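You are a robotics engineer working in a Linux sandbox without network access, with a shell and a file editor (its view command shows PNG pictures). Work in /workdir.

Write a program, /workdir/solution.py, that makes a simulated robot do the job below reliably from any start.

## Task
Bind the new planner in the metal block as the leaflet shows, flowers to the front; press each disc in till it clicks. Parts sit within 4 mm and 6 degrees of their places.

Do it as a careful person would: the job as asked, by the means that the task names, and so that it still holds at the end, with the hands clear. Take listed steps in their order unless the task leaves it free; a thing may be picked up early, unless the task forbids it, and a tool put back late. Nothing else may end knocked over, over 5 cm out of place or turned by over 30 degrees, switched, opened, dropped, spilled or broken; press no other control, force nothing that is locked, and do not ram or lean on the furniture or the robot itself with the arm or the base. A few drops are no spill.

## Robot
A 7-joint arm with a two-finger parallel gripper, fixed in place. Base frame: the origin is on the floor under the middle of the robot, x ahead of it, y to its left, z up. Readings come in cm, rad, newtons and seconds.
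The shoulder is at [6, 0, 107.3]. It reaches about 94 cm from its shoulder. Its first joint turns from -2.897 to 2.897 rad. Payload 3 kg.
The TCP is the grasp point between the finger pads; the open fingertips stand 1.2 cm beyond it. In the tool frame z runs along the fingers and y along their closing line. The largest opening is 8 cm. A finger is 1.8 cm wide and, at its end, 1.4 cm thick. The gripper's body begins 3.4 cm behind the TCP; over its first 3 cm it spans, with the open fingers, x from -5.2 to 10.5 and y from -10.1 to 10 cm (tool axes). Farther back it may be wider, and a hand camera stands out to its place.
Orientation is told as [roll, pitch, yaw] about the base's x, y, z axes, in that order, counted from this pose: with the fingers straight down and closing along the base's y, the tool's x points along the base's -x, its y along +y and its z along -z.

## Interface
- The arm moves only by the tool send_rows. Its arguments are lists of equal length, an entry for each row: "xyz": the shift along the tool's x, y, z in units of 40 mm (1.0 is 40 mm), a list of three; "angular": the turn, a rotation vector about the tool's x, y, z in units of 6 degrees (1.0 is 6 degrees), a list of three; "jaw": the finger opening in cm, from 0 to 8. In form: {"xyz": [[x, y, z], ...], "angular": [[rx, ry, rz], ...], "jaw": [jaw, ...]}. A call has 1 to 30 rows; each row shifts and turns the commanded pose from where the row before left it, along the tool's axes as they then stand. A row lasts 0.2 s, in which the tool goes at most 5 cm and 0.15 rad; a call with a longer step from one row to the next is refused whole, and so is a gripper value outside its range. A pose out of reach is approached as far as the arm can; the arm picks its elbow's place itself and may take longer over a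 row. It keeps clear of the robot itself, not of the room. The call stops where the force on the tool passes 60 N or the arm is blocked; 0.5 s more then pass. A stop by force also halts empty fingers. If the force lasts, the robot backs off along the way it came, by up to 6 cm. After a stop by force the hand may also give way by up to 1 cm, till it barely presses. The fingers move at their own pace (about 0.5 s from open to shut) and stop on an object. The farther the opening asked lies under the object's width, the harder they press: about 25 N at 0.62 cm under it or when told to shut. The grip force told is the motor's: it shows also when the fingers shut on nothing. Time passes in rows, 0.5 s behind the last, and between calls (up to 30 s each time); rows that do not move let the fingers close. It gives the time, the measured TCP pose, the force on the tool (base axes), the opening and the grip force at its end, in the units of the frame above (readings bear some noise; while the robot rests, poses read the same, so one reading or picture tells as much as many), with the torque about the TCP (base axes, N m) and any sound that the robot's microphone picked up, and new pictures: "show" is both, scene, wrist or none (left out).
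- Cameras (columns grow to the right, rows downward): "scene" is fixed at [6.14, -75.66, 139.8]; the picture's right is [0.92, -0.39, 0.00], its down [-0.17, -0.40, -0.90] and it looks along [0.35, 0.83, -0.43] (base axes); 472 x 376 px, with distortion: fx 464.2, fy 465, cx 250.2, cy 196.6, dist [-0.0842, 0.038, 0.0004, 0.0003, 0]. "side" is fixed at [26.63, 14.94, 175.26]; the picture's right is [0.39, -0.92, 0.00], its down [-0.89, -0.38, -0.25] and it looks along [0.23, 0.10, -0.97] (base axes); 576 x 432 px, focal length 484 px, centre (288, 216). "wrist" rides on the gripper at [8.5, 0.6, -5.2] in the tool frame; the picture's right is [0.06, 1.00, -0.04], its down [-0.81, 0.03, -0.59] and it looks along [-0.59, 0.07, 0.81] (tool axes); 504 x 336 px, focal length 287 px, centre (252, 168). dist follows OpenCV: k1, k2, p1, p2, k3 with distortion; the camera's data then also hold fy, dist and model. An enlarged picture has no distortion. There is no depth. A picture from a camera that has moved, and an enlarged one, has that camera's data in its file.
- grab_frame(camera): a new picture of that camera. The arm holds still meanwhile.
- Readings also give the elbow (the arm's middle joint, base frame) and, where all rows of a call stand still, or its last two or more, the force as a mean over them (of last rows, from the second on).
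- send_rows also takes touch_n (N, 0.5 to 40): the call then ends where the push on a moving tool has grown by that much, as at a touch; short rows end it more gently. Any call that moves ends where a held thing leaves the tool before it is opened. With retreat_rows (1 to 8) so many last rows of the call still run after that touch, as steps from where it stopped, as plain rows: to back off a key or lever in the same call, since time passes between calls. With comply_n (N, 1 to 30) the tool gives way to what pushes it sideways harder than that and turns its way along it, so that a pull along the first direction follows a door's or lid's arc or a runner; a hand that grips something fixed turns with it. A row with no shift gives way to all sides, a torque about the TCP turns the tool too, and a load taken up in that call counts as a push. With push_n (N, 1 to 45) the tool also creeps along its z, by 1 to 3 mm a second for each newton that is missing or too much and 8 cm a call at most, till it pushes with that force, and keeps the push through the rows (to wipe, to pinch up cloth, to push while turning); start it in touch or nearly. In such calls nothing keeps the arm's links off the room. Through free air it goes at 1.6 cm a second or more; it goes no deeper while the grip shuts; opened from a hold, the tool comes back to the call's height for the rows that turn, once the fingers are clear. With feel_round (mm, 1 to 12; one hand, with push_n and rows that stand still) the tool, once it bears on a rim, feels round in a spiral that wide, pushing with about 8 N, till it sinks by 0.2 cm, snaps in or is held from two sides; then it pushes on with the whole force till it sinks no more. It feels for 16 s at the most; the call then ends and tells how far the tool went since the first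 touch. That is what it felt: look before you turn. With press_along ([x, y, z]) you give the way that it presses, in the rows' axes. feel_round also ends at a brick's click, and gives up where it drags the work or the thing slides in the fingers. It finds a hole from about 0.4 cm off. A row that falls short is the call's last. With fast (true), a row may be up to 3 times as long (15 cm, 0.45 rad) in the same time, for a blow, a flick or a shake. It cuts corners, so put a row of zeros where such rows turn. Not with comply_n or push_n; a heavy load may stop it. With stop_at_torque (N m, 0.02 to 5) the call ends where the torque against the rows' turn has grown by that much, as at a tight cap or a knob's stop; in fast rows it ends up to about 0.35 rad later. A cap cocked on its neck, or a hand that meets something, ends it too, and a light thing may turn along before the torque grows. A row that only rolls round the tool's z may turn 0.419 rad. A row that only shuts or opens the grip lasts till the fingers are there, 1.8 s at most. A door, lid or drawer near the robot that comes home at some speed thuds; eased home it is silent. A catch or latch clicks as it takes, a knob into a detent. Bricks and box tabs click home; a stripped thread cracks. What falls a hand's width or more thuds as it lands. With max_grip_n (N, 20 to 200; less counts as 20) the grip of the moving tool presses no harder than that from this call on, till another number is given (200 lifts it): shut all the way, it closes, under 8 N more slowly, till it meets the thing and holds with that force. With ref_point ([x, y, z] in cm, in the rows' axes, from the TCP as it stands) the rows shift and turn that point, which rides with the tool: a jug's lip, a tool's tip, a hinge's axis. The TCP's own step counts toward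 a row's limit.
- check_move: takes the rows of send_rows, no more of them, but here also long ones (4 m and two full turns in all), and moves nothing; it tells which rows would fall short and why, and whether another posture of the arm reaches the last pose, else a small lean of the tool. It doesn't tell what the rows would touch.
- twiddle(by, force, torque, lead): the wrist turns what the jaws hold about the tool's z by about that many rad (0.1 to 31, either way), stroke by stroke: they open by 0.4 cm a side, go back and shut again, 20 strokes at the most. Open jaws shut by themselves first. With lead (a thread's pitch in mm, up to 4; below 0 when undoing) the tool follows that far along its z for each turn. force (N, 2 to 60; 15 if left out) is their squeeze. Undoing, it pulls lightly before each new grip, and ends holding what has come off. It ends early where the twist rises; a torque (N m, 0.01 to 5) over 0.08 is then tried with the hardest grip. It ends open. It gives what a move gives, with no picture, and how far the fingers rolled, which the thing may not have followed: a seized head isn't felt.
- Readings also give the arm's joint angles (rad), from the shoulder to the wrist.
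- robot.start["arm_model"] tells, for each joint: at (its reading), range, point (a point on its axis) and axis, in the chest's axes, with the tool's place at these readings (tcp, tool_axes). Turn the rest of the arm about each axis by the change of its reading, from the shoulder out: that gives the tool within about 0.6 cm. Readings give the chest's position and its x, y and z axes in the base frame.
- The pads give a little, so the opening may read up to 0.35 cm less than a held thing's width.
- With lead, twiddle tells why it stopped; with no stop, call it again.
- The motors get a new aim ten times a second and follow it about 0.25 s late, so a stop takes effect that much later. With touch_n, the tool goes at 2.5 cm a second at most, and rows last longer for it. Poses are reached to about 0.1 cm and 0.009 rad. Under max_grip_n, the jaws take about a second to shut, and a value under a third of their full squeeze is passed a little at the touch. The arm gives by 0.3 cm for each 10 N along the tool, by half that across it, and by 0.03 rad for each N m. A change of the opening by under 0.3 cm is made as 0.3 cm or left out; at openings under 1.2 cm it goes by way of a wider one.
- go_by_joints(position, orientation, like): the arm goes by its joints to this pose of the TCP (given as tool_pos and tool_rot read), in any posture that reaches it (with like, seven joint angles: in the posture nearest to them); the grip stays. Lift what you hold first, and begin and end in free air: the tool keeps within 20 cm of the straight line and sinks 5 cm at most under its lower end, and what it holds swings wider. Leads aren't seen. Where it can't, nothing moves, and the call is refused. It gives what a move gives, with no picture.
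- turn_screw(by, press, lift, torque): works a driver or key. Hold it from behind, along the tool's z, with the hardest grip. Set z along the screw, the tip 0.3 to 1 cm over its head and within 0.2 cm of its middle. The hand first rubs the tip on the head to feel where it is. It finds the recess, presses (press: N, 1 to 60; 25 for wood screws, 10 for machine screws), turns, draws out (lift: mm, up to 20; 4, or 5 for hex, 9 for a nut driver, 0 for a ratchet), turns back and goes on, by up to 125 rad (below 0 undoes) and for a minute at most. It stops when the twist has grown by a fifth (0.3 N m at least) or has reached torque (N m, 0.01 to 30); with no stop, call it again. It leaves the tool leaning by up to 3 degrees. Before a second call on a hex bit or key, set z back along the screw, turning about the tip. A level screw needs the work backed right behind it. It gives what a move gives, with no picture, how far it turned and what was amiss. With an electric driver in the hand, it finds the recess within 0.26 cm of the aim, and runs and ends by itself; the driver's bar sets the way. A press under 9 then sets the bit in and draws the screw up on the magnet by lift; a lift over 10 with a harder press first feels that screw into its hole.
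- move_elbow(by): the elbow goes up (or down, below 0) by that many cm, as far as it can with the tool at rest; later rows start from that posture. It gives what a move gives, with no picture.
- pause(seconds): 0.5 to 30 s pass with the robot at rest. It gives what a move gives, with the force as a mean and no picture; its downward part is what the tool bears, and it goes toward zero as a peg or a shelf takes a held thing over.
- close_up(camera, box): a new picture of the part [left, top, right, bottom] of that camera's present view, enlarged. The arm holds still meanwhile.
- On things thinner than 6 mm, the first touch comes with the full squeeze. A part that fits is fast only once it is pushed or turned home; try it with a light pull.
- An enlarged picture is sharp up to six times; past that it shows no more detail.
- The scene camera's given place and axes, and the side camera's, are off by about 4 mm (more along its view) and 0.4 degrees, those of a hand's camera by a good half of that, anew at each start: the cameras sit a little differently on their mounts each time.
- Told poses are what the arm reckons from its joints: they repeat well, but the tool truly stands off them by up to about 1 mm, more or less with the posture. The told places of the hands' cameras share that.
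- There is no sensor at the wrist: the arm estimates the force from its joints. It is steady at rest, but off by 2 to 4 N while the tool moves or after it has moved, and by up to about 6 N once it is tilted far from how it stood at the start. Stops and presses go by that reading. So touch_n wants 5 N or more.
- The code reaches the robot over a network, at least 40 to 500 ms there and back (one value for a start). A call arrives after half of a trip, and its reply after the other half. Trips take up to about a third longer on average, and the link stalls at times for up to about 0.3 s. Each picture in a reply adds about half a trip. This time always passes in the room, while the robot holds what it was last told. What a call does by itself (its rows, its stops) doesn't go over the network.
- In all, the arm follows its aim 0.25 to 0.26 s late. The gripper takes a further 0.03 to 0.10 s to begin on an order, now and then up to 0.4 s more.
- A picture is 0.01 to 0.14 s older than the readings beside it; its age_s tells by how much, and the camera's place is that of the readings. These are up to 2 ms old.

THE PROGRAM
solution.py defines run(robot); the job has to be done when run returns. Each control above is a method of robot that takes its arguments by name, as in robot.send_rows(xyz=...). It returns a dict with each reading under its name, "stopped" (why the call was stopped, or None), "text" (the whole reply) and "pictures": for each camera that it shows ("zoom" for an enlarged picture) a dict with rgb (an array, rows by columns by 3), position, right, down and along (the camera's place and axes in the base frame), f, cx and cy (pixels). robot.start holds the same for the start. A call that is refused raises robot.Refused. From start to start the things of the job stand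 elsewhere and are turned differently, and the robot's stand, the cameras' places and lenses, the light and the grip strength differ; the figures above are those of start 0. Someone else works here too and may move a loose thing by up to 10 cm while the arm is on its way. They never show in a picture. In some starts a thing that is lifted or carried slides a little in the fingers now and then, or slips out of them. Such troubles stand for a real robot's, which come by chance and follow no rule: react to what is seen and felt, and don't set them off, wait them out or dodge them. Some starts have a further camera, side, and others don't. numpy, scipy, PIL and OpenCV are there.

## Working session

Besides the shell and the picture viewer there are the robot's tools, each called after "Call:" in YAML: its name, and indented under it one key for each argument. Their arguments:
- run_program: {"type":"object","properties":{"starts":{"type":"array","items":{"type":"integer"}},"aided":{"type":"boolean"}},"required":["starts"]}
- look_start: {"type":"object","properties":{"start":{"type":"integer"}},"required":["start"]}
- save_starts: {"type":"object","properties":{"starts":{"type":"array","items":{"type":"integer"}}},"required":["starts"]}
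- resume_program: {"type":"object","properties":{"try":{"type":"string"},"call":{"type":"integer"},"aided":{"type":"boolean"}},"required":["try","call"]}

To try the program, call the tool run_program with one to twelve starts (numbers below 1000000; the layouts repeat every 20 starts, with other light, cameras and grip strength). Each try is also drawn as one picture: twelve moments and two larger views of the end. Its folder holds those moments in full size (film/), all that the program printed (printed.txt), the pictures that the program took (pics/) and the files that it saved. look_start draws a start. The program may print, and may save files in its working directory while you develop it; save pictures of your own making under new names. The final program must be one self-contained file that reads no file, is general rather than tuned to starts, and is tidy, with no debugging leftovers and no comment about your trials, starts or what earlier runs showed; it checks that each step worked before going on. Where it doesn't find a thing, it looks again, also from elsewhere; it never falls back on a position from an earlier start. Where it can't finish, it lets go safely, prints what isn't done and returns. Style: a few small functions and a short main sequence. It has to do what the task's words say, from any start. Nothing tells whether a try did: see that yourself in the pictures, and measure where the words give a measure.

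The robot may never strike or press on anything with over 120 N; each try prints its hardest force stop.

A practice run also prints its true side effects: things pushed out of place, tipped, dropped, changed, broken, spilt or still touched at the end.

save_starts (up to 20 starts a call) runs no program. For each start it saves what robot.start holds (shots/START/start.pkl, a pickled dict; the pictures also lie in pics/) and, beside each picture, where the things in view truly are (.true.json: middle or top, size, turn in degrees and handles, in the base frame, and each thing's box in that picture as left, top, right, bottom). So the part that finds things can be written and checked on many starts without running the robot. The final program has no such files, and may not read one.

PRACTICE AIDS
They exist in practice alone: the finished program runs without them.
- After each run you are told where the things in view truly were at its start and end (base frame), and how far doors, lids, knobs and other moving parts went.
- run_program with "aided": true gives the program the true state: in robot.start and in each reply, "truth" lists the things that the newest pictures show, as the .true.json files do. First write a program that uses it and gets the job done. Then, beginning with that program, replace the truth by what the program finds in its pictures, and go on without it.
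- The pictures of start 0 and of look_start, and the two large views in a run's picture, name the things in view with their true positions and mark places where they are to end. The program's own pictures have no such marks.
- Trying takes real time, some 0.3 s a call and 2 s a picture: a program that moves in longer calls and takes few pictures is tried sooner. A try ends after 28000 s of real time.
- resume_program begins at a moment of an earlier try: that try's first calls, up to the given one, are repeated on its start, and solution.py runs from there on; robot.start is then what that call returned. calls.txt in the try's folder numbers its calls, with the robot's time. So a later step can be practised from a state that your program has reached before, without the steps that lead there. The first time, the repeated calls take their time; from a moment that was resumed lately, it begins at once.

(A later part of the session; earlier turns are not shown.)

```bash
cd /workdir && cat p2.py
```

```text
# ---------------------------------------------------------------- the arm

SHOULDER = np.array([6.0, 0.0, 107.3])
ARM_LENGTH = 71.5                         # from the shoulder to the wrist, nearly stretched
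TOOL_AXES = np.diag([-1.0, 1.0, -1.0])    # in the hand's forward, left and up
FINGERTIPS = -1.2 * UP                    # from the TCP
HAND = np.r_[grid(0, [-10, -7, -4, 4, 7, 10]), grid([-10, -6], 0)]   # its body and camera, seen from above
OPEN = 8.0
MOUNT_SLACK = [0.25, 0.25, 0.35, 0.005, 0.005, 0.005]   # how far the camera's told place and axes may be off


class Mishap(Exception):
    """A step went wrong and may be tried again."""


class Trouble(Exception):
    """The job can't go on."""


def azimuth(point):
    return np.arctan2(point[Y] - SHOULDER[Y], point[X] - SHOULDER[X])


def radius(point):
    return np.hypot(*(point[:2] - SHOULDER[:2]))


def twist(point, yaw):
    """How far the last joint stands from the middle of its range."""
    return wrap(yaw - azimuth(point) - np.pi / 4)


def easier(point, yaw):
    """This yaw or its opposite, whichever twists the wrist less."""
    return min((yaw, yaw + np.pi), key=lambda yaw: abs(twist(point, yaw)))


def hand_axes(attitude):
    """Forward, left and up of the hand, for its tilt about x and y and its yaw."""
    return Rotation.from_rotvec(attitude * [1, 1, 0]).as_matrix() @ turn(attitude[Z])


def stance(point, yaw, at, pitch):
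    """The TCP and attitude that bring the hand's point `at` to `point`; it leans only as reach demands."""
    outward = heading(azimuth(point))
    yaw = azimuth(point) + np.pi / 4 + twist(point, yaw)
    for lean in np.arange(0, 1.2, 0.003):
        attitude = pitch * heading(yaw + np.pi / 2) - lean * np.cross(UP, outward) + yaw * UP
        axes = hand_axes(attitude)
        tcp = point[:3] - axes @ at
        aside = np.cross(axes[:, Z], np.cross(tcp - SHOULDER, axes[:, Z]))
        wrist = tcp + 20.7 * axes[:, Z] - 8.8 * aside / np.linalg.norm(aside)
        if np.linalg.norm(wrist - SHOULDER) < ARM_LENGTH:
            break
    return tcp, attitude


class Arm:
    """Moves in base coordinates. A point `at` of the hand is [forward, left, up] from the TCP."""

    def __init__(self, robot):
        self.robot = robot
        self.jaw = OPEN
        self.taken_at = None                  # TCP and yaw where the thing in the fingers was gripped
        self.snaps = self.pops = 0            # how often a disc was heard to click in, and to come loose
        self.mount, self.white = np.zeros(6), np.ones(3)
        self.read(robot.start)
        self.eye = (robot.start["pictures"]["wrist"]["position"] - self.tcp) @ self.axes
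        self.safe_height = SHOULDER[Z]

    def listen(self, reply):
        heard = str(reply.get("heard"))
        self.snaps += heard.count("snap") + heard.count("click")
        self.pops += heard.count("pop")
        return reply

    def read(self, reply):
        self.reply = self.listen(reply)
        self.tcp = np.array(reply["tool_pos"], float)
        self.axes = Rotation.from_euler("xyz", reply["tool_rot"]).as_matrix()
        tilt = np.cross(UP, self.axes[:, Z]) / np.sinc(np.arccos(min(self.axes[Z, Z], 1)) / np.pi)
        level = hand_axes(tilt).T @ self.axes
        joints = reply["joint angles"]
        wound = joints[0] + joints[2] - joints[6]
        self.attitude = tilt + UP * (wound + wrap(np.arctan2(level[Y, X], level[X, X]) - wound))

    def send(self, stances, **options):
        """Runs through these (TCP, hand axes), a row each."""
        steps = list(zip([(self.tcp, self.axes), *stances], stances))
        self.read(self.robot.send_rows(
            xyz=[(TOOL_AXES @ a.T @ (q - p) / 4).tolist() for (p, a), (q, _) in steps],
            angular=[(TOOL_AXES @ Rotation.from_matrix(a.T @ b).as_rotvec(degrees=True) / 6).tolist()
                     for (_, a), (_, b) in steps],
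            jaw=[self.jaw] * len(steps), **options))
        if self.taken_at and self.reply["width"] < 0.1:
            self.taken_at = None
            raise Mishap("it slipped from the fingers")

    def go(self, point, yaw, at=(0, 0, 0), pitch=0.0, step=4.5, **options):
        """Goes straight there. Tells whether a touch ended the move."""
        tcp, attitude = stance(point, yaw, at, pitch)
        if abs(wrap(attitude[Z] - self.attitude[Z])) < 0.2:
            attitude[Z] = self.attitude[Z] + wrap(attitude[Z] - self.attitude[Z])
        while True:
            distance, angle = np.linalg.norm(tcp - self.tcp), np.linalg.norm(attitude - self.attitude)
            count = int(max(distance / step, angle / 0.13)) + 1
            path = zip(np.linspace(self.tcp, tcp, count + 1), np.linspace(self.attitude, attitude, count + 1))
            self.send([(p, hand_axes(a)) for p, a in path][1:31], **options)
            if count <= 30 or self.reply["stopped"]:
                return bool(self.reply["stopped"])

    def rise(self):
        if self.tcp[Z] < self.safe_height - 0.5:
            self.go(np.r_[self.tcp[:2], self.safe_height], self.attitude[Z])

    def untwist(self):
        """Brings the elbow, which drifts aside over many moves, back into the arm's plane."""
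        joints = np.array(self.reply["joint angles"])
        if abs(joints[2]) > 0.5:
            joints[[0, 2, 4, 6]] = azimuth(self.tcp), 0, 0, azimuth(self.tcp) - self.attitude[Z]
            with suppress(self.robot.Refused):
                self.read(self.robot.go_by_joints(
                    position=self.reply["tool_pos"], orientation=self.reply["tool_rot"], like=joints.tolist()))

    def travel(self, point, yaw, at=(0, 0, 0), pitch=0.0):
        """Goes there over everything on the table."""
        tcp, _ = stance(point, yaw, at, pitch)
        self.rise()
        if tcp[Z] < self.safe_height - 0.5:
            self.go(np.r_[tcp[:2], self.safe_height], yaw)
        self.go(point, yaw, at, pitch)

    def settle(self, point, yaw, at):
        """Works off the last millimetre by which the hand's point `at` misses its aim."""
        aim = stance(point, yaw, at, 0.0)[1][Z]
        for _ in range(8):
            miss = point[:3] - self.tcp - self.axes @ at
            askew = wrap(aim - self.attitude[Z])
            along, across, _ = abs(miss @ self.axes)
            if along < 0.06 and across + 4.5 * abs(askew) < 0.055:
                break
            self.send([(self.tcp + 0.8 * miss, self.axes @ turn(0.8 * askew))])
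        note("settled", miss @ self.axes, askew)  #D
        if max(along, across) > 0.3:
            raise Mishap("the hand did not get there")

    def grip(self, *openings, **options):
        for self.jaw in map(float, openings):
            self.send([(self.tcp, self.axes)] * 2, **options)

    def check_hold(self, narrowest, widest):
        if not narrowest < self.reply["width"] < widest:
            self.release(widest + 0.9)
            raise Mishap("the fingers missed it")
        self.taken_at = self.tcp, self.attitude[Z]

    def pinch(self):
        """Shuts on a thin thing, the last of the way from rest so as not to strike it."""
        self.grip(0.7, 0.33, 0)
        if self.reply["grasp_force"] < 18:
            self.grip(0.8, 0)
        self.check_hold(0.1, 0.8)

    def release(self, *openings):
        self.taken_at = None
        self.grip(*openings, max_grip_n=200)

    def put_back(self):
        """Sets what the fingers may hold down where it was taken."""
        if self.taken_at:
            tcp, yaw = self.taken_at
            with suppress(Mishap):
                self.travel(tcp + 5 * UP, yaw)
                self.settle(tcp + 5 * UP, yaw, np.zeros(3))
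                self.go(tcp, yaw, step=0.2, touch_n=9)
            self.release(self.reply["width"] + 1.3)

    def look(self):
        reply = self.listen(self.robot.grab_frame(camera="wrist"))
        return View(reply["pictures"]["wrist"], self.mount, self.white)

    def view(self, point, yaw, at=(0, 0, 0), pitch=0.0):
        """A picture from there, or with as much of that yaw as the wrist allows."""
        self.travel(point, yaw - twist(point, yaw) + np.clip(twist(point, yaw), -2.6, 2.6), at, pitch)
        return self.look()


# ---------------------------------------------------------------- finding things

class Bench:
    """Where the things on the table are."""

    def __init__(self, arm):
        self.arm = arm
        self.table, self.scale = 74.0, 1.0    # rough, till the block is measured
        self.block = self.rack = self.holder = None
        self.rack_drawn = 0.0                 # how far the rack has been drawn closer
        self.filled = []                      # the notches that have a disc
        self.overview = []

    def across(self):
        """The hand's yaw at which a held disc stands across the pages."""
        return easier(self.block, self.block[YAW] + np.pi / 2)

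    def guesses(self, what, last, spot, least, nearest=42):
        """Likely poses of a thing: where it was, where the overview shows it, then from new overviews."""
        if last is not None:
            yield last
        for reach, first in ((0, 0), (52, -5), (58, -22)):
            if reach:
                sweep = np.radians(np.arange(first, 120, 35))[::1 if azimuth(self.arm.tcp) < 0.8 else -1]
                self.overview = [self.arm.view(SHOULDER + reach * heading(yaw) + 17 * UP, yaw, pitch=0.35)
                                 for yaw in sweep]
            score, pose = best((score, pose) for score, pose in map(spot, self.overview)
                               if score > least and nearest < radius(pose) < 90)
            note("guess", what, reach, score, pose)  #D
            if score:
                yield np.r_[pose[:SCALE], self.scale]
        raise Trouble(f"the {what} was not found")

    def circle_block(self, pose):
        """Views from all sides, and among them those of the block's -y and +y flanks."""
        steep, level = [], {}
        for quarter in sorted((-1, 0, 1, 2), key=lambda k: twist(pose, pose[YAW] + k * np.pi / 2)):
            yaw = pose[YAW] + quarter * np.pi / 2
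            if quarter % 2:
                steep.append(self.arm.view(pose, yaw, (8, 0, -26), 0.6))
            level[quarter] = self.arm.view(pose, yaw, (4 * (quarter % 2), 0, -13))
        return [*steep, *level.values()], (level[1], level[-1])

    def measure_block(self):
        """Finds the block's pose and front, and from it the table's height, the camera's mount and its white."""
        arm = self.arm
        for pose in self.guesses("block", None, lambda view: spot_block(view, self.table), 0.5):
            views, flanks = self.circle_block(pose)
            sights = [(view, BLOCK_OUTLINE) for view in views]
            arm.mount[:] = 0
            _, pose = fit(sights, pose, [2, 2, 2, 0.1, 0, 0.05], (24, 16))
            share, pose = fit(sights, pose, [1, 1, 1, 0.05, 0, 0.05], (16, 8, 4, 2, 2), MOUNT_SLACK)
            front, back = (label_brightness(view, pose, side) for view, side in zip(flanks, (-1, 1)))
            note("block", share, pose, arm.mount, {-1: front, 1: back})  #D
            if share > 0.6 and abs(front - back) > 0.12:
                break
        pose[YAW] += np.pi * (back < front)
        self.block, self.scale = pose, pose[SCALE]
        self.table = pose[Z] - BLOCK[Z] * self.scale
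        grey = np.array([view.colour(pose, grid(np.arange(-9, 10), [-3.2, 3.2])) for view in views])
        arm.white = np.median(grey / grey.mean(1, keepdims=True), 0)
        note("white", arm.white)  #D
        self.overview = [view.altered(rgb=view.rgb / arm.white) for view in self.overview]
        arm.safe_height = self.table + 29

    def spot_rack(self, view):
        area, pose = spot_rack(view, self.table, self.block)
        if area > 0.08:
            tops = np.r_[pose[:2], self.table + 13 * self.scale, 0, 0, self.scale]
            score, edge = best(notched_edges(view, tops, COVER, np.radians(np.arange(0, 180, 2))))
            if score > 0.25:
                return area + score, np.r_[pose[:2], self.table, edge[YAW:]]
        return 0, None

    def find_pages(self, name):
        """The pages in the rack; this one is among them."""
        for rack in self.guesses(name, self.rack, self.spot_rack, 0):
            rack[YAW] = azimuth(rack) - np.pi / 2 + wrap(rack[YAW] + np.pi / 2 - azimuth(rack), np.pi)
            pages = read_rack(self.arm.view(rack, rack[YAW] + np.pi / 2, (7, 0, -32)), rack)
            self.arm.untwist()
            if name in pages:
                self.rack = np.mean(list(pages.values()), 0)
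                self.rack[Z] = self.table
                return pages

    def moved(self, pose):
        """Whether this pose of the block is another than the known one."""
        return np.abs(place(pose, STACK) - place(self.block, STACK)).max() > 0.3

    def check_block(self, yaw):
        """Makes sure that the block still stands where it did, else finds it anew. The hand comes at this yaw."""
        arm, guess = self.arm, self.block
        at = (5, -3.5 * arm.eye[Y], guess[Z] - arm.safe_height)   # a held page then hides only the slots
        share, pose = fit_block([arm.view(guess, yaw, at)], guess)
        note("check block", share, (pose - self.block)[:3] @ turn(pose[YAW]), pose[YAW] - self.block[YAW])  #D
        if share > 0.75 and not self.moved(pose):
            return
        for height in (28, 28, 32, 28, 30):
            views = [arm.view(guess, guess[YAW] + side * np.pi / 2, (8, 0, -height), 0.6) for side in (-1, 1)]
            share, pose = fit_block(views, spot_moved_block(views, self.block))
            note("refind", share, pose)  #D
            if share > 0.75 and np.linalg.norm(pose[:2] - guess[:2]) < 2:
                self.block = pose
                return
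            guess = pose
        raise Trouble("the block was not found")

    def find_seats(self, content):
        """The poses of the holder's seats that show this content, a colour or "empty"; the most vivid last."""
        for guess in self.guesses(f"{content} seat", self.holder, lambda view: spot_holder(view, self.table), 0.4):
            above = self.arm.view(guess, easier(guess, guess[YAW] + np.pi / 2), (8, 0, -28), 0.6)
            self.arm.untwist()
            seen = spot_holder(above, self.table)[1]
            if np.linalg.norm(seen[:2] - guess[:2]) < 12:
                guess = seen
            yaw = easier(guess, guess[YAW] + np.pi / 2)
            front = self.arm.view(guess, yaw, (4, 0, -17))
            height = self.table + HOLDER[Z] * self.scale
            share, pose = fit_holder(front, np.r_[guess[:2], height, yaw - np.pi / 2, 0, self.scale])
            note("holder", share, pose)  #D
            if share > 0.8:
                self.holder = pose
                seats = sorted((*read_seat((above, front), pose, seat), seat) for seat in SEATS)
                note("vivid", [seat[0] for seat in seats])  #D
                if found := [shifted(pose, [seat, 0, DISC_RISE]) for _, seen, seat in seats if seen == content]:
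                    return found

    def find_flat_disc(self):
        for guess in self.guesses("missing disc", None, lambda view: spot_flat_disc(view, self.table), 0.76, 30):
            above = self.arm.view(guess, azimuth(guess), (8, 0, -24), 0.6)
            share, disc = fit([(above, FLAT_DISC)], guess, [1, 1, 1, 0, 0, 0], (12, 6, 3, 2))
            note("flat", share, guess, disc)  #D
            if share > 0.7:
                return disc

    def crowding(self, point, yaw):
        """How much the block and the holder are in the way of the hand down there."""
        hand = point[:3] + HAND @ turn(yaw).T
        near = [np.exp(-gaps(*box, hand)).sum() for box in ((self.block, BLOCK), (self.holder, HOLDER))]
        return np.dot(near, (3, 1)) + 0.05 * abs(twist(point, yaw))


# ---------------------------------------------------------------- pages

PAGE_GRIP = 0.7 * UP                      # a page's top, from the TCP
UPRIGHT_REACH = 79.5                      # with the fingers straight down
NUDGES = ((0, 0), (0, 0), (0, 0.13), (0, -0.13), (0.25, 0), (-0.25, 0),   # along and across a slot, in turn
          (0, 0.26), (0, -0.26), (0.5, 0), (-0.5, 0))


def straddle(arm, top, yaw, at):
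    """Lowers the open fingers round a thing till its top is at the hand's point `at`."""
    arm.go(top, yaw, -1.8 * UP)
    if arm.go(top, yaw, at, step=0.5, touch_n=8):
        raise Mishap("the fingers met something")


def slide_rack(arm, bench, page, distance):
    """Slides the rack away from the robot (or closer, below 0), with the fingers loosely round this page."""
    yaw = easier(page, page[YAW])
    arm.jaw = 2.4
    arm.travel(page, yaw, -4 * UP)
    straddle(arm, page, yaw, PAGE_GRIP)
    arm.grip(0.7)
    arm.go(shifted(page, [0, distance + 0.5 * np.sign(distance), 0]), yaw, PAGE_GRIP, step=0.4, touch_n=15)
    arm.grip(3.4)
    arm.rise()
    bench.rack_drawn -= distance
    bench.rack = shifted(bench.rack, [0, distance, 0])


def reach_page(arm, bench, name):
    """The page's pose. A rack too far for the upright hand is drawn closer, and goes back with its last page."""
    for _ in range(3):
        arm.jaw = OPEN
        pages = bench.find_pages(name)
        page, farthest = pages[name], max(map(radius, pages.values()))
        room = (UPRIGHT_REACH - 1 - farthest) / max(np.sin(azimuth(page) - page[YAW]), 0.6)
        distance = min(room, bench.rack_drawn)
        if radius(page) < UPRIGHT_REACH and (name != "front cover" or distance < 1.5):
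            return page
        slide_rack(arm, bench, min(pages.values(), key=radius), distance)
    raise Mishap("the rack would not slide")


def face_page(arm, size, rough):
    """A close view of a page's face, and its pose. The notches repeat, so a notch further on is compared too."""
    front = arm.view(rough, rough[YAW] + np.pi / 2, (6, 0, -11))
    share, page = fit_face(front, size, rough)
    rival_share, rival = best(fit_face(front, size, shifted(page, [x, 0, 0])) for x in NOTCHES[[2, 4]])
    share, page = fit_face(front, size, rival if rival_share > share + 0.1 else page)
    front.share = share  #D
    if share < 0.5:
        raise Mishap("it was not where it had been seen")
    return front, page


def take_page(arm, bench, name):
    """Lifts the page out of the rack. Returns its foot in the hand, and the hand's turn against the block."""
    size, block = page_size(name), bench.block
    front, page = face_page(arm, size, reach_page(arm, bench, name))
    ways = [(twist(page, page[YAW] + taken) ** 8 + twist(block, block[YAW] + placed) ** 8, taken, placed)
            for taken, placed in product((0, np.pi), repeat=2)
            if name != "front cover" or (taken == placed) == shows_flowers(front, page)]
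    _, taken, placed = min(ways)              # the way that twists the wrist least
    arm.jaw = 2.4
    arm.travel(page, page[YAW] + taken, -7 * UP)
    sights = [(front, page_face(size)), (arm.look(), page_top(size))]
    share, page = fit(sights, page, [0.5, 0.5, 0.2, 0.02, 0, 0], (4, 2, 2))
    note("edge", front.share, share, page)  #D
    if share < 0.2:
        raise Mishap("it was not where it had been seen")
    yaw, drop = page[YAW] + taken, size[Z] * bench.scale * UP
    straddle(arm, page, yaw, PAGE_GRIP)
    arm.settle(page[:3] - drop, yaw, PAGE_GRIP - drop)
    arm.pinch()
    foot = (page[:3] - drop - arm.tcp) @ arm.axes * [1, 0, 1]
    arm.go(arm.tcp + 3.6 * UP, yaw, step=1)
    return foot, placed


def insert_page(arm, bench, slot, foot, placed):
    """Lowers the page into its slot till the fingers near the other pages, and lets it slide home."""
    bench.check_block(bench.block[YAW] + placed)
    yaw, depth = bench.block[YAW] + placed, -foot[Z] - SPINE * bench.scale - 1.45
    arm.travel(place(bench.block, [0, -3.2, 3]), yaw, foot)
    for along, across in NUDGES:
        mouth = place(bench.block, [along, slot + across, 0])
        arm.go(mouth + 2.2 * UP, yaw, foot, step=1)
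        arm.settle(mouth + 2.2 * UP, yaw, foot)
        note('over')  #D
        if not arm.go(mouth + 0.4 * UP, yaw, foot, step=0.2, touch_n=9):
            arm.settle(mouth + 0.4 * UP, yaw, foot)
            arm.go(mouth - depth * UP, yaw, foot, step=0.2, touch_n=9)
        note("sunk", mouth[Z] - arm.tcp[Z] - foot[Z], depth)  #D
        if arm.tcp[Z] + foot[Z] < mouth[Z] - depth + 0.3:
            return arm.release(1.5, 4)
    raise Mishap("it did not enter its slot")


def page_is_seated(arm, bench, name, slot):
    """Looks, if need be from two places, whether this page stands at home in its slot."""
    size, home = page_size(name), shifted(bench.block, [0, slot, SPINE])
    arm.rise()
    arm.jaw = OPEN
    for at in ((5, 0, -12), (5, 1.3, -8)):
        view = arm.view(home, home[YAW] + np.pi / 2, at)
        share, pose = fit([(view, page_face(size))], home, [0.3, 0.02, 0.3, 0, 0, 0], (3, 2, 2))
        note("seated", name, share, pose - home, page_name(view, size, pose))  #D
        if share > 0.42 and np.linalg.norm(pose - home) < 0.8 and page_name(view, size, pose) == name:
            return name != "front cover" or shows_flowers(view, pose)
    return False


def bind_page(arm, bench, name, slot):
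    for _ in range(4):
        try:
            insert_page(arm, bench, slot, *take_page(arm, bench, name))
        except Mishap as mishap:
            print(f"The {name}: {mishap}.")
            arm.put_back()
        if page_is_seated(arm, bench, name, slot):
            return
    raise Trouble(f"the {name} is not in its slot")


# ---------------------------------------------------------------- a fallen disc

TIPPING_PITCH = 0.38                      # the hand leans over the holder
UPRIGHT_PITCH = -0.6                      # a disc that was tipped there then stands upright


def take_by_rim(arm, bench):
    """Lifts a disc that lies flat, so lightly that it can pivot in the fingers. Returns its middle in the hand."""
    disc, size = bench.find_flat_disc(), DISC * bench.scale
    arm.jaw = size + 1
    for yaw in sorted(azimuth(disc) + np.arange(-1.6, 3.3, 0.3), key=lambda yaw: bench.crowding(disc, yaw))[:6:2]:
        arm.travel(disc, yaw, -20 * UP)
        if not arm.go(disc, yaw, FINGERTIPS - UP, step=0.5, touch_n=8):
            break
    else:
        raise Trouble("a fallen disc lies out of the hand's reach")
    arm.settle(disc, yaw, FINGERTIPS - UP)
    arm.go(disc, yaw, FINGERTIPS + 2 * UP, step=0.15, touch_n=7)
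    arm.grip(size - 1.4, max_grip_n=20)
    arm.check_hold(size - 0.6, size + 0.2)
    middle = np.r_[(disc[:3] - arm.tcp) @ arm.axes[:, X], 0, FINGERTIPS[Z] + 0.25]
    note("rim", 0, middle)  #D
    arm.go(arm.tcp + 3 * UP, yaw, step=1)
    return middle


def tip_up(arm, bench, middle):
    """Sets half of the held disc on the holder's corner, and sinks till the other half rests on the table."""
    along = easier(bench.holder, bench.holder[YAW])
    corner = bench.holder[:3] + turn(along) @ np.multiply(HOLDER, [-0.5, 0.5, 0]) * bench.scale
    yaw = along - np.pi / 4
    beside = corner - bench.scale * heading(yaw)
    arm.travel(beside + 2 * UP, yaw, middle, TIPPING_PITCH)
    arm.settle(beside + 2 * UP, yaw, middle)
    note("tip")  #D
    arm.go(beside - UP, yaw, middle, TIPPING_PITCH, step=0.15, touch_n=15)
    note("upright")  #D
    arm.go(beside + 4 * UP, yaw, middle, TIPPING_PITCH, step=1)


def return_to_holder(arm, bench, middle):
    """Lowers the held disc into the rearmost empty seat, where the camera clears the other discs."""
    seats = bench.find_seats("empty")
    yaw = easier(bench.holder, bench.holder[YAW])
    seat = min(seats, key=lambda seat: seat[:3] @ heading(yaw))
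    arm.travel(place(seat, [0, 0, 6]), yaw, middle, UPRIGHT_PITCH)
    for along in (0, 0.12, -0.12, 0.24, -0.24, 0.36, -0.36):
        point = seat[:3] + along * heading(yaw)
        arm.go(point + 1.9 * UP, yaw, middle, UPRIGHT_PITCH, step=1)
        arm.settle(point + 1.9 * UP, yaw, middle)
        note("reseat", along)  #D
        if not arm.go(point + 0.5 * UP, yaw, middle, UPRIGHT_PITCH, step=0.1, touch_n=6):
            return arm.release(5.6)
    raise Mishap("it did not enter the holder")


def reach_disc(arm, bench, colour):
    """The seat of a disc of this colour. If the holder has none, a fallen one is stood back in it."""
    for _ in range(3):
        arm.rise()
        arm.jaw = OPEN
        with suppress(Trouble):
            return bench.find_seats(colour)[-1]
        bench.find_seats("empty")
        middle = take_by_rim(arm, bench)
        tip_up(arm, bench, middle)
        return_to_holder(arm, bench, middle)
    raise Mishap("it did not stay in the holder")


# ---------------------------------------------------------------- discs

DISC_GRIP = 0.25 * UP                     # a disc's top, from the TCP
PRESSES = ((0, 28), (0, 40), (0.12, 48), (-0.12, 48), (0, 48),   # cm aside and newtons, in turn
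           (0.25, 48), (-0.25, 48), (0.4, 48), (-0.4, 48), (0.55, 48), (-0.55, 48))


def take_disc(arm, bench, colour):
    """Lifts a disc of this colour out of the holder. Returns its middle in the hand."""
    seat = reach_disc(arm, bench, colour)
    yaw = seat[YAW] + np.pi / 2
    face = arm.view(seat, easier(seat, seat[YAW]), (4, 0, -14))
    share, disc = fit([(face, DISC_FLANKS)], seat, [0.2, 0.2, 0, 0, 0, 0], (5, 3, 2))
    rolled = np.clip((disc - seat)[:3] @ heading(yaw), -0.3, 0.3) * (share > 0.5)
    note("rolled", share, rolled, disc)  #D
    top = place(seat, [0, rolled, DISC / 2])
    arm.jaw = 1.7
    arm.travel(top, yaw, -6 * UP)
    sight = silhouette(arm.look(), bench.holder, HOLDER)
    share, _ = fit([sight], bench.holder, [0.2, 0.2, 0.1, 0.01, 0, 0], (3, 2))
    note("pre disc", share)  #D
    if share < 0.4:
        raise Mishap("the holder was not where it had been seen")
    straddle(arm, top, yaw, DISC_GRIP)
    arm.settle(top, yaw, DISC_GRIP)
    arm.pinch()
    middle = (top - DISC / 2 * bench.scale * UP - arm.tcp) @ arm.axes * [1, 0, 1]
    arm.go(arm.tcp + 3 * UP, yaw, step=1)
    return middle


def push(arm, force):
    """One short push straight down, and off. The arm gives upward and outward, so the stroke slants inward."""
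    give = (0.01 + 0.0008 * radius(arm.tcp)) * UP + 0.015 * heading(azimuth(arm.tcp))
    arm.send([(arm.tcp - part / 3 * force * give, arm.axes) for part in (1, 2, 3)])
    load = np.clip(arm.reply["contact_force"][Z], 0, force)
    note("load", arm.reply["contact_force"][Z])  #D
    arm.send([(arm.tcp + part / 3 * load * give, arm.axes) for part in (1, 2, 3)])


def press_home(arm, homes, yaw, at):
    """Presses the hand's point `at` onto these places in turn, harder and harder, till one clicks or yields."""
    snaps = arm.snaps
    for (aside, force), home in product(PRESSES, homes):
        point = place(home, [0, aside, 0])
        arm.go(point + 2.6 * UP, yaw, at, step=1)
        arm.settle(point + 2.6 * UP, yaw, at)
        touched = arm.go(point - 0.8 * UP, yaw, at, step=0.15, touch_n=8)
        note("touch", arm.snaps > snaps, (arm.tcp + arm.axes @ at - home[:3]) @ turn(home[YAW]))  #D
        if touched and arm.snaps == snaps:
            push(arm, force)
            note("press", arm.snaps > snaps, aside, force)  #D
        if arm.snaps > snaps or not touched:
            if abs(aside) > 0.2:              # the pages lean: draw them upright
                arm.go(arm.tcp + home[:3] - point, yaw, step=0.1)
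            return
        arm.go(point + 2.6 * UP, yaw, at, step=1)
    raise Mishap("it did not click in")


def insert_disc(arm, bench, notch, middle):
    bench.check_block(bench.across())
    home, yaw = shifted(bench.block, [notch, 0, SPINE + DISC_RISE]), bench.across()
    arm.travel(place(home, [0, 0, 4]), yaw, middle)
    press_home(arm, [home], yaw, middle)
    arm.release(1.0)
    arm.go(place(home, [0, 0, 4]), yaw, FINGERTIPS, step=1)
    bench.filled.append(notch)


def secure_discs(arm, bench):
    """Presses with the shut fingertips if the last disc has not clicked in, or if any has come loose again."""
    tops = [shifted(bench.block, [notch, 0, SPINE + DISC_RISE + DISC / 2]) for notch in bench.filled[::-1]]
    for _ in range(len(tops) + 3):
        if arm.snaps - arm.pops >= len(tops):
            return
        note("fingertips")  #D
        arm.grip(0)
        press_home(arm, tops if arm.pops else tops[:1], bench.across(), FINGERTIPS)
        arm.go(arm.tcp + 2 * UP, bench.across())
    raise Trouble("a disc did not click in")


def bind_disc(arm, bench, colour, notch):
    for _ in range(4):
        try:
            if notch not in bench.filled:
                insert_disc(arm, bench, notch, take_disc(arm, bench, colour))
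            return secure_discs(arm, bench)
        except Mishap as mishap:
            print(f"A {colour} disc: {mishap}.")
            arm.put_back()
    raise Trouble(f"a {colour} disc is not in its notch")


# ---------------------------------------------------------------- the job

def run(robot):
    arm = Arm(robot)
    bench = Bench(arm)
    left = [*PAGE_HUES, *(f"{colour} disc" for colour, _ in DISCS)]
    try:
        bench.measure_block()
        for name, slot in zip(PAGE_HUES, SLOTS):
            note("PAGE", name)  #D
            bind_page(arm, bench, name, slot)
            del left[0]
        for colour, notch in DISCS:
            note("DISC", colour, notch)  #D
            bind_disc(arm, bench, colour, notch)
            del left[0]
    except (Trouble, robot.Refused) as trouble:
        print(f"Stopped: {trouble}. Not done: {', '.join(left)}.")
        arm.put_back()
    arm.rise()
    arm.jaw = arm.jaw and OPEN  #D
    arm.view(bench.block, bench.across(), (8, 0, -28), 0.6)  #D
```

```bash
cd /workdir; for s in 263 265 266 267 268 269; do echo == $s; grep -v "^ " runs/041_start$s/printed.txt | grep -E "^(A |The |Stopped)" | head -12; done; cat h2.py; cat sh.sh; cat t19.py
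```

```text
== 263
A gold disc: fake.
A gold disc: it did not enter the holder.
A gold disc: fake.
A gold disc: it did not enter the holder.
A gold disc: it did not enter the holder.
A red disc: fake.
A red disc: fake.
== 265
A gold disc: fake.
A gold disc: fake.
A gold disc: it did not enter the holder.
A gold disc: it did not enter the holder.
A gold disc: it did not enter the holder.
A red disc: fake.
A red disc: fake.
== 266
A gold disc: fake.
A gold disc: it did not click in.
A gold disc: it did not click in.
A gold disc: it did not click in.
A gold disc: it did not click in.
A red disc: fake.
A red disc: the fingers missed it.
A red disc: the fingers missed it.
A red disc: the fingers missed it.
A red disc: the fingers missed it.
A red disc: the fingers missed it.
A red disc: the fingers missed it.
== 267
A gold disc: fake.
A red disc: the fingers met something.
A red disc: fake.
== 268
A gold disc: fake.
A gold disc: fake.
A red disc: fake.
A red disc: fake.
== 269
A gold disc: fake.
A gold disc: fake.
A red disc: fake.

_id,_bd=insert_disc,bind_disc
_dropped=set(); _rng=None
def insert_disc(arm,bench,notch,middle):
    global _rng
    if _rng is None: _rng=np.random.default_rng(int(bench.block[0]*1000)%9999)
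    k=[n for _,n in DISCS].index(notch)
    if k in(1,3,5,6) and k not in _dropped:
        _dropped.add(k); u=_rng.uniform(-.25,.75); note('DROP',u)
        if u<0: arm.go(arm.tcp+(1+4*u)*15*UP,arm.attitude[Z]); arm.jaw=1.5; arm.taken_at=None; arm.rise()
        else:
            arm.rise(); a=arm.tcp.copy(); b=np.r_[bench.block[:2],arm.safe_height]; y=arm.attitude[Z]
            arm.go(a+u*(b-a),y+u*wrap(bench.across()-y)); arm.jaw=1.5; arm.taken_at=None; arm.go(b,bench.across())
        arm.grip(1.5); raise Mishap('fake')
    return _id(arm,bench,notch,middle)
def bind_disc(arm,bench,*a):
    try: _bd(arm,bench,*a)
    except Trouble as t: print('LOST',t); arm.put_back()
#!/bin/sh
python3 show.py "$@" | cut -c1-${W:-170} | sed -E 's/([ [-])0\./\1./g'
# live truth during calls lo..hi: block, pages, nearest disc in the estimated block frame (changes only)
from t12 import *
d=sys.argv[1]; lo,hi=int(sys.argv[2]),int(sys.argv[3])
L=load(d); blk=notes(L,'block')[-1]; b=blk[1].copy(); b[3]+=np.pi*(blk[3][1]<blk[3][-1]); last={}
for e in L:
    if e['kind']=='send_rows' and lo<=e['n']<=hi:
        T=e['r']['truth']; o=''
        for n,k in zip(['binding block',*PAGE_HUES,'binding disc'],['BL','ba','bl','ye','pi','fr','D']):
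            t=thing(T,n)
            if t:
                t=min(t,key=lambda t:np.linalg.norm(np.subtract(t['centre'],e['r']['tool_pos'])))
                cur=(tuple(t['centre']),t['tilt'],t['yaw'])
                if last.get(n)!=cur: o+=f" {k}{g((np.array(cur[0])-b[:3])@turn(b[3]))}t{cur[1]}y{wrap(cur[2]-np.degrees(b[3]),180):.0f}"
                last[n]=cur
        if o or e['r'].get('heard'): print(e['n'],np.round(e['r']['contact_force']@turn(b[3])).astype(int),o,e['r'].get('heard') or '')
```

```bash
cd /workdir && cat show.py; cat st.py; cat t26.py; cat res.py
```

```text
import sys,pickle,numpy as np,cv2
np.set_printoptions(precision=3,suppress=True,linewidth=200)
STD=('t','tool_pos','tool_rot','contact_force','moment','width','grasp_force','joint angles','elbow',"joints allow a turn about the tool's z of",'chest position','chest axes')
def load(d): return pickle.load(open(f'runs/{d}/log.pkl','rb'))
def pic(e): p=dict(e['r']['pic']); p['rgb']=cv2.imdecode(p['rgb'],1); return p
def f(a):
    if isinstance(a,(float,np.floating)): return f'{a:.3f}'.rstrip('0')
    if isinstance(a,np.ndarray) and a.ndim==0: return f(float(a))
    if isinstance(a,(np.ndarray,list,tuple)): return '['+' '.join(f(x) for x in a)+']'
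    if isinstance(a,dict): return '{'+' '.join(f'{k}:{f(v)}' for k,v in a.items())+'}'
    return str(a)
def extra(r): return [l for l in r['text'].split('\n') if l.split(':')[0] not in STD and 'as a mean' not in l and 'mean' not in l.split(':')[0]]
if __name__=='__main__':
    L=load(sys.argv[1]); lo,hi=(int(sys.argv[2]),int(sys.argv[3])) if len(sys.argv)>3 else (0,9999); full=len(sys.argv)>4; n=0
    for e in L:
        n=e.get('n',n)
        if not lo<=n<=hi: continue
        if e['kind']=='note': print(n,*map(f,e['args']))
        elif e['kind']=='send_rows':
            r=e['r']
            if full or r['stopped'] or extra(r): print(n,'  >',r['t'],r['tool_pos'],r['tool_rot'],'F',r['contact_force'],'w',r['width'],extra(r))
        elif full and 'r' in e: print(n,'  ',e['kind'])
from show import *
import glob,os
def runs(pat): return sorted([d[5:] for p in pat.split(',') for d in glob.glob(f'runs/{p}*') if os.path.exists(d+'/log.pkl')],key=lambda d:(d[:3],int(d.split('start')[1])))
def notes(L,key): return [e['args'][1:] for e in L if e['kind']=='note' and e['args'][0]==key]
def g(x): return f(np.round(x,2)).replace('0.','.') if np.max(np.abs(x))<10 else f(np.round(x,1))
from dv import *
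def walk(d,key):
    """yields (n, view, last send_rows reply, note args, block, truth) at each note `key`"""
    L=load(d); b=notes(L,'block')[-1]; block=b[1].copy(); block[3]+=np.pi*(b[3][1]<b[3][-1]); w=notes(L,'white'); w=w[-1][0] if w else 1.
    for e in L:
        if e['kind']=='send_rows': r=e['r']
        if e['kind']=='grab_frame': p=e
        if e['kind']=='note' and e['args'][0]==key: yield p['n'],View(pic(p),b[2].copy(),w),r,e['args'][1:],block,p['r'].get('truth')
# recoveries: errors of the flat-disc fit, in-hand offset, moves of block/holder, reseat tries
from t12 import *
full=len(sys.argv)>2
for d in runs(sys.argv[1]):
    L=load(d); on=False; pos={}; o=''
    for e in L:
        if e['kind']=='grab_frame': T=e['r']['truth']
        if e['kind']=='note':
            a=e['args']
            if a[0]=='flat':
                on=True; t=min(thing(T,'binding disc'),key=lambda t:np.linalg.norm(t['centre']-a[3][:3]))
                o+=f"\n  @{n} share{g(a[1])} err{g(a[3][:3]-t['centre'])} r{radius(a[3]):.0f}" if 0 else f"\n  @{n} share{g(a[1])} err{g(a[3][:3]-t['centre'])}"
            if a[0]=='upright': o+=' upright'
            if a[0]=='reseat': o+=f' seat{a[1]}'
            if a[0]=='rolled': on=False
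            if a[0]=='rim': t=min(thing(r['truth'],'binding disc'),key=lambda t:np.linalg.norm(np.subtract(t['centre'],r['tool_pos']))); o+=f" rim{g(a[1])}{g(a[2]-np.subtract(t['centre'],r['tool_pos'])@Rot.from_euler('xyz',r['tool_rot']).as_matrix())}"
        if e['kind']=='send_rows':
            r=e['r']; n=e['n']
            for t in r['truth']:
                if t['name'] in('binding block','disc rack','page rack','leaflet'):
                    c=np.r_[t['centre'][:2],t['yaw']]
                    if on and t['name'] in pos and np.abs(c-pos[t['name']]).max()>.05: o+=f" {t['name'][:5]}@{n}{g(c-pos[t['name']])}"
                    pos[t['name']]=c
            if on and r['stopped']: o+=f' stop@{n}'
            if on and full:
                t=min(thing(r['truth'],'binding disc'),key=lambda t:np.linalg.norm(np.subtract(t['centre'],r['tool_pos']))); R=Rot.from_euler('xyz',r['tool_rot']).as_matrix()
                o+=f"\n    {n} {r['tool_pos']} F{np.round(r['contact_force']@turn(r['tool_rot'][2]))} w{r['width']} {g(np.subtract(t['centre'],r['tool_pos'])@R)}"
    if o: print(d,o)
# judge runs from the last truth
from st import *
from lib0 import thing
def judge(T):
    b=thing(T,'binding block')
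    if not b: return 'no block'
    b=b[0]; return b
for d in runs(sys.argv[1]):
    L=load(d); B=notes(L,'block'); txt=open(f'runs/{d}/printed.txt').read().strip().replace('\n',' / ')[-260:]
    Ts=[e['r']['truth'] for e in L if e.get('r',{}).get('truth')]
    last=[e for e in L if e['kind']=='send_rows'][-1]; stops=[l for l in extra(last['r']) if 'stops' in l or 'hardest' in l]
    o=f"{d} t{last['r']['t']:.0f}"
    if Ts:
        T=Ts[-1]; b=thing(T,'binding block')[0]; blk=B[-1][1]; s=blk[5]; yaw=blk[3]+np.pi*(abs(wrap(blk[3]-np.radians(b['yaw'])))>1.5)
        c=np.r_[b['centre'][:2],b['foot_top_z'][1]]; loc=lambda t:(np.array(t['centre'])-c)@turn(yaw)
        pe=[np.linalg.norm(loc(thing(T,n)[0])-s*np.array([0,y,8-page_size(n)[2]/2])) if thing(T,n) else 99 for n,y in zip(PAGE_HUES,SLOTS)]
        D=[loc(t) for t in thing(T,'binding disc')] or [np.ones(3)*99]
        de=[min(np.linalg.norm(x-s*np.array([n,0,8.9])) for x in D) for n in NOTCHES]
        fl=thing(T,'front cover') and abs(wrap(thing(T,'front cover')[0]['yaw']-b['yaw'],360))<6
        H=' '.join(str(e['r'].get('heard')) for e in L if 'r' in e); net=H.count('snap')-H.count('pop')
        o+=f" {'OK' if max(pe+de)<.38 and fl and net==7 else 'BAD'}{' pops%d'%H.count('pop') if 'pop' in H else ''} p{g(max(pe))} d{g(max(de))}"
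    o+=' F'+''.join({'DISC':lambda a:'|','fingertips':lambda a:'T','press':lambda a:f"{a[3]}{'' if a[1] else '!'}"}.get(e['args'][0],lambda a:'')(e['args']) for e in L if e['kind']=='note')
    m=lambda k,i=0:g(min([a[i] for a in notes(L,k)],default=0))
    o+=f" blk{m('block')} chk{m('check block')}/{g(max([np.abs(a[1]).max() for a in notes(L,'check block')],default=0))} face{m('edge')} edge{m('edge',1)} seat{m('seated',1)}/{g(max([np.linalg.norm(a[2]) for a in notes(L,'seated')],default=0))} hold{m('holder')} pre{m('pre disc')} roll{m('rolled')}"
    V=np.ravel([a[0] for a in notes(L,'vivid')]); J=np.array([e['r']['joint angles'] for e in L if e['kind']=='send_rows'])
    if len(V): o+=f" viv{g(V[V<2.25].max(initial=0))}/{g(V[V>2.25].min(initial=9))}"
    o+=f" j3 {g(abs(J[:,2]).max())} u{sum(e['kind']=='go_by_joints' for e in L)}"+''.join(f' SUNK{g(a[0])}' for a in notes(L,'sunk') if a[0]<a[1]-.3)
    o+=''.join(f" SHORT@{e['n']}" for e in L if e['kind']=='send_rows' and 'out of reach' in e['r']['text'])[:40]
    print(o,*stops,txt)
```

```bash
cd /workdir && ./sh.sh 041_start266 280 420 | grep -v settled | head -50; python3 t19.py 041_start266 280 400 | head -30
```

```text
282   > 481.2 [65.03, 3.22, 102.56] [.0, -.003, -.288] F [-.6, -.1, .9] w 1.5 ['heard: thud']
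288 holder .875 [65.791 -31.868 75.102 4.659 . .978]
288 vivid [.964 1.295 4.069 4.653 4.916 6.105 6.296]
292 rolled 1. -.054 [66.253 -22.146 75.983 4.659 . .978]
296 pre disc 1.
307 check block 1. [-.085 .056 .] -.001
311   > 535.5 [64.33, .83, 88.78] [-.002, .002, -.29] F [.3, .3, -.1] w .72 ["stopped in row 22: the force on the tool changed by as much as was asked; the comman
311 touch False [-.043 -.068 -.1]
312 load 30.3
313 press False 0 28
323   > 552.7 [64.28, .88, 88.78] [-.002, .002, -.281] F [-.6, .9, .3] w .69 ["stopped in row 21: the force on the tool changed by as much as was asked; the comma
323 touch False [-.01 -.006 -.1]
324 load 42.7
325 press False 0 40
333   > 568.3 [64.26, .89, 88.79] [.0, .0, -.283] F [-2.9, 1.0, 1.6] w .69 ["stopped in row 24: the force on the tool changed by as much as was asked; the commanded 
333 touch False [-.002 .012 -.09]
334 load 49.7
335 press False .12 48
343   > 583.6 [64.51, .8, 88.77] [.0, .0, -.281] F [-2.6, -.2, -.7] w .69 ["stopped in row 23: the force on the tool changed by as much as was asked; the commanded
343 touch False [-.018 -.253 -.11]
344 load 46.7
345 press False -.12 48
353   > 598.8 [64.4, .84, 88.78] [.0, .0, -.281] F [-2.6, -.2, .3] w .69 ["stopped in row 22: the force on the tool changed by as much as was asked; the commanded 
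353 touch False [-.011 -.136 -.1]
354 load 51.2
355 press False 0 48
359   > 610.2 [64.09, .95, 88.78] [-.002, .0, -.283] F [-4.3, .0, 1.8] w .69 ["stopped in row 22: the force on the tool changed by as much as was asked; the command
359 touch False [.004 .192 -.1]
360 load 51.5
361 press False .25 48
364   > 621.0 [64.61, .79, 88.76] [.0, -.002, -.29] F [-4.0, -.7, .7] w .69 ["stopped in row 24: the force on the tool changed by as much as was asked; the command
364 touch False [.001 -.356 -.12]
365 load 48.5
366 press False -.25 48
370   > 631.9 [63.95, .97, 88.77] [.0, -.001, -.283] F [-2.6, .2, 2.3] w .69 ["stopped in row 20: the force on the tool changed by as much as was asked; the command
370 touch False [-.012 .33 -.11]
371 load 49.6
372 press False .4 48
375   > 642.3 [64.76, .73, 88.79] [.0, -.002, -.283] F [-1.5, -.2, 2.2] w .69 ["stopped in row 23: the force on the tool changed by as much as was asked; the comman
375 touch False [-.015 -.516 -.09]
376 load 49.5
377 press False -.4 48
383   > 655.5 [63.79, 1.04, 88.78] [-.002, .003, -.29] F [-3.0, 1.1, .9] w .69 ["stopped in row 22: the force on the tool changed by as much as was asked; the comman
383 touch False [.006 .511 -.1]
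384 load 47.6
385 press False .55 48
388   > 666.4 [64.94, .67, 88.8] [-.002, .002, -.281] F [-3.4, 1.2, 1.0] w .69 ["stopped in row 24: the force on the tool changed by as much as was asked; the comman
388 touch False [-.026 -.698 -.08]
389 load 48.5
390 press False -.55 48
280 [-1  1 -2]  BL[-.06 -.1 -2.55]t0y-1 ba[-.2 1.43 1.55]t0y-1 bl[-.19 .7 1.95]t0y-1 ye[-.16 -.13 1.95]t0y-1 pi[-.15 -.85 1.95]t0y-1 fr[-.18 -1.49 1.55]t1y-1 D[-27.8 -9. 22.1]t4y13 
281 [-1  2 -1]  D[-27.4 -9. 22.]t4y13 
282 [0 1 1]  D[-7.59 -.01 8.55]t0y0 thud
284 [-1  2 -2]  D[-25. -8.5 -1.2]t21y12 
286 [-2  2 -1]  D[-36.5 -11.2 -2.3]t4y13 
290 [ 0  2 -2]  D[-25. -8.5 -1.2]t21y12 
294 [-1  3  0]  D[-7.59 -.01 8.55]t0y0 
295 [0 0 0]  D[-25. -8.5 -1.2]t21y12 
301 [ 0  2 -1]  D[-25. -8.5 -1.1]t3y13 
302 [ 0  2 -1]  D[-25.1 -8.2 -1.1]t12y13 
304 [ 0  2 -1]  D[-25.1 -8.3 1.8]t11y13 
305 [ 0  2 -2]  D[-25.1 -8.2 23.3]t11y13 
306 [-1  1  0]  D[-1.2 5.4 23.3]t12y-1 
308 [ 1  2 -1]  D[-2.8 0.4 23.4]t11y-1 
309 [0 1 1]  D[-2.8 0.4 13.8]t12y0 
310 [ 2  1 -1]  D[-2.8 0.4 12.4]t11y0 
311 [0 0 0]  ba[-.03 1.58 1.55]t2y-1 bl[-.1 .73 1.95]t0y-1 ye[-.06 -.1 1.95]t0y-1 pi[-.03 -.92 1.95]t0y-1 fr[-.05 -1.55 1.55]t0y-1 D[-2.8 .35 9.75]t11y-1 
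312 [-1  1 30]  D[-2.89 .32 9.65]t12y-1 
313 [0 1 2]  ye[-.09 -. 1.95]t0y-1 D[-2.83 .45 9.75]t11y-1 
314 [ 1  2 -2]  ye[-.06 -.1 1.95]t0y-1 D[-2.8 0.4 12.4]t11y-1 
315 [-1  1 -1]  D[-2.7 0.5 12.4]t12y0 
316 [ 0  0 -1]  D[-2.8 0.4 12.5]t12y0 
317 [-1  0  0]  D[-2.7 0.5 12.4]t12y0 
318 [0 1 0]  D[-2.8 0.4 12.5]t12y-1 
319 [0 2 0]  D[-2.7 0.5 12.4]t12y-1 
320 [1 3 0]  D[-2.8 0.4 12.4]t12y0 
321 [1 2 0]  D[-2.8 0.4 12.5]t12y0 
322 [-1  2 -1]  D[-2.8 0.4 12.5]t12y-1 
323 [1 1 0]  bl[. .75 1.95]t0y-1 fr[-.02 -1.65 1.55]t1y-1 D[-2.83 .45 9.75]t11y0 
324 [-2  2 43]  D[-2.83 .45 9.65]t12y0 
```

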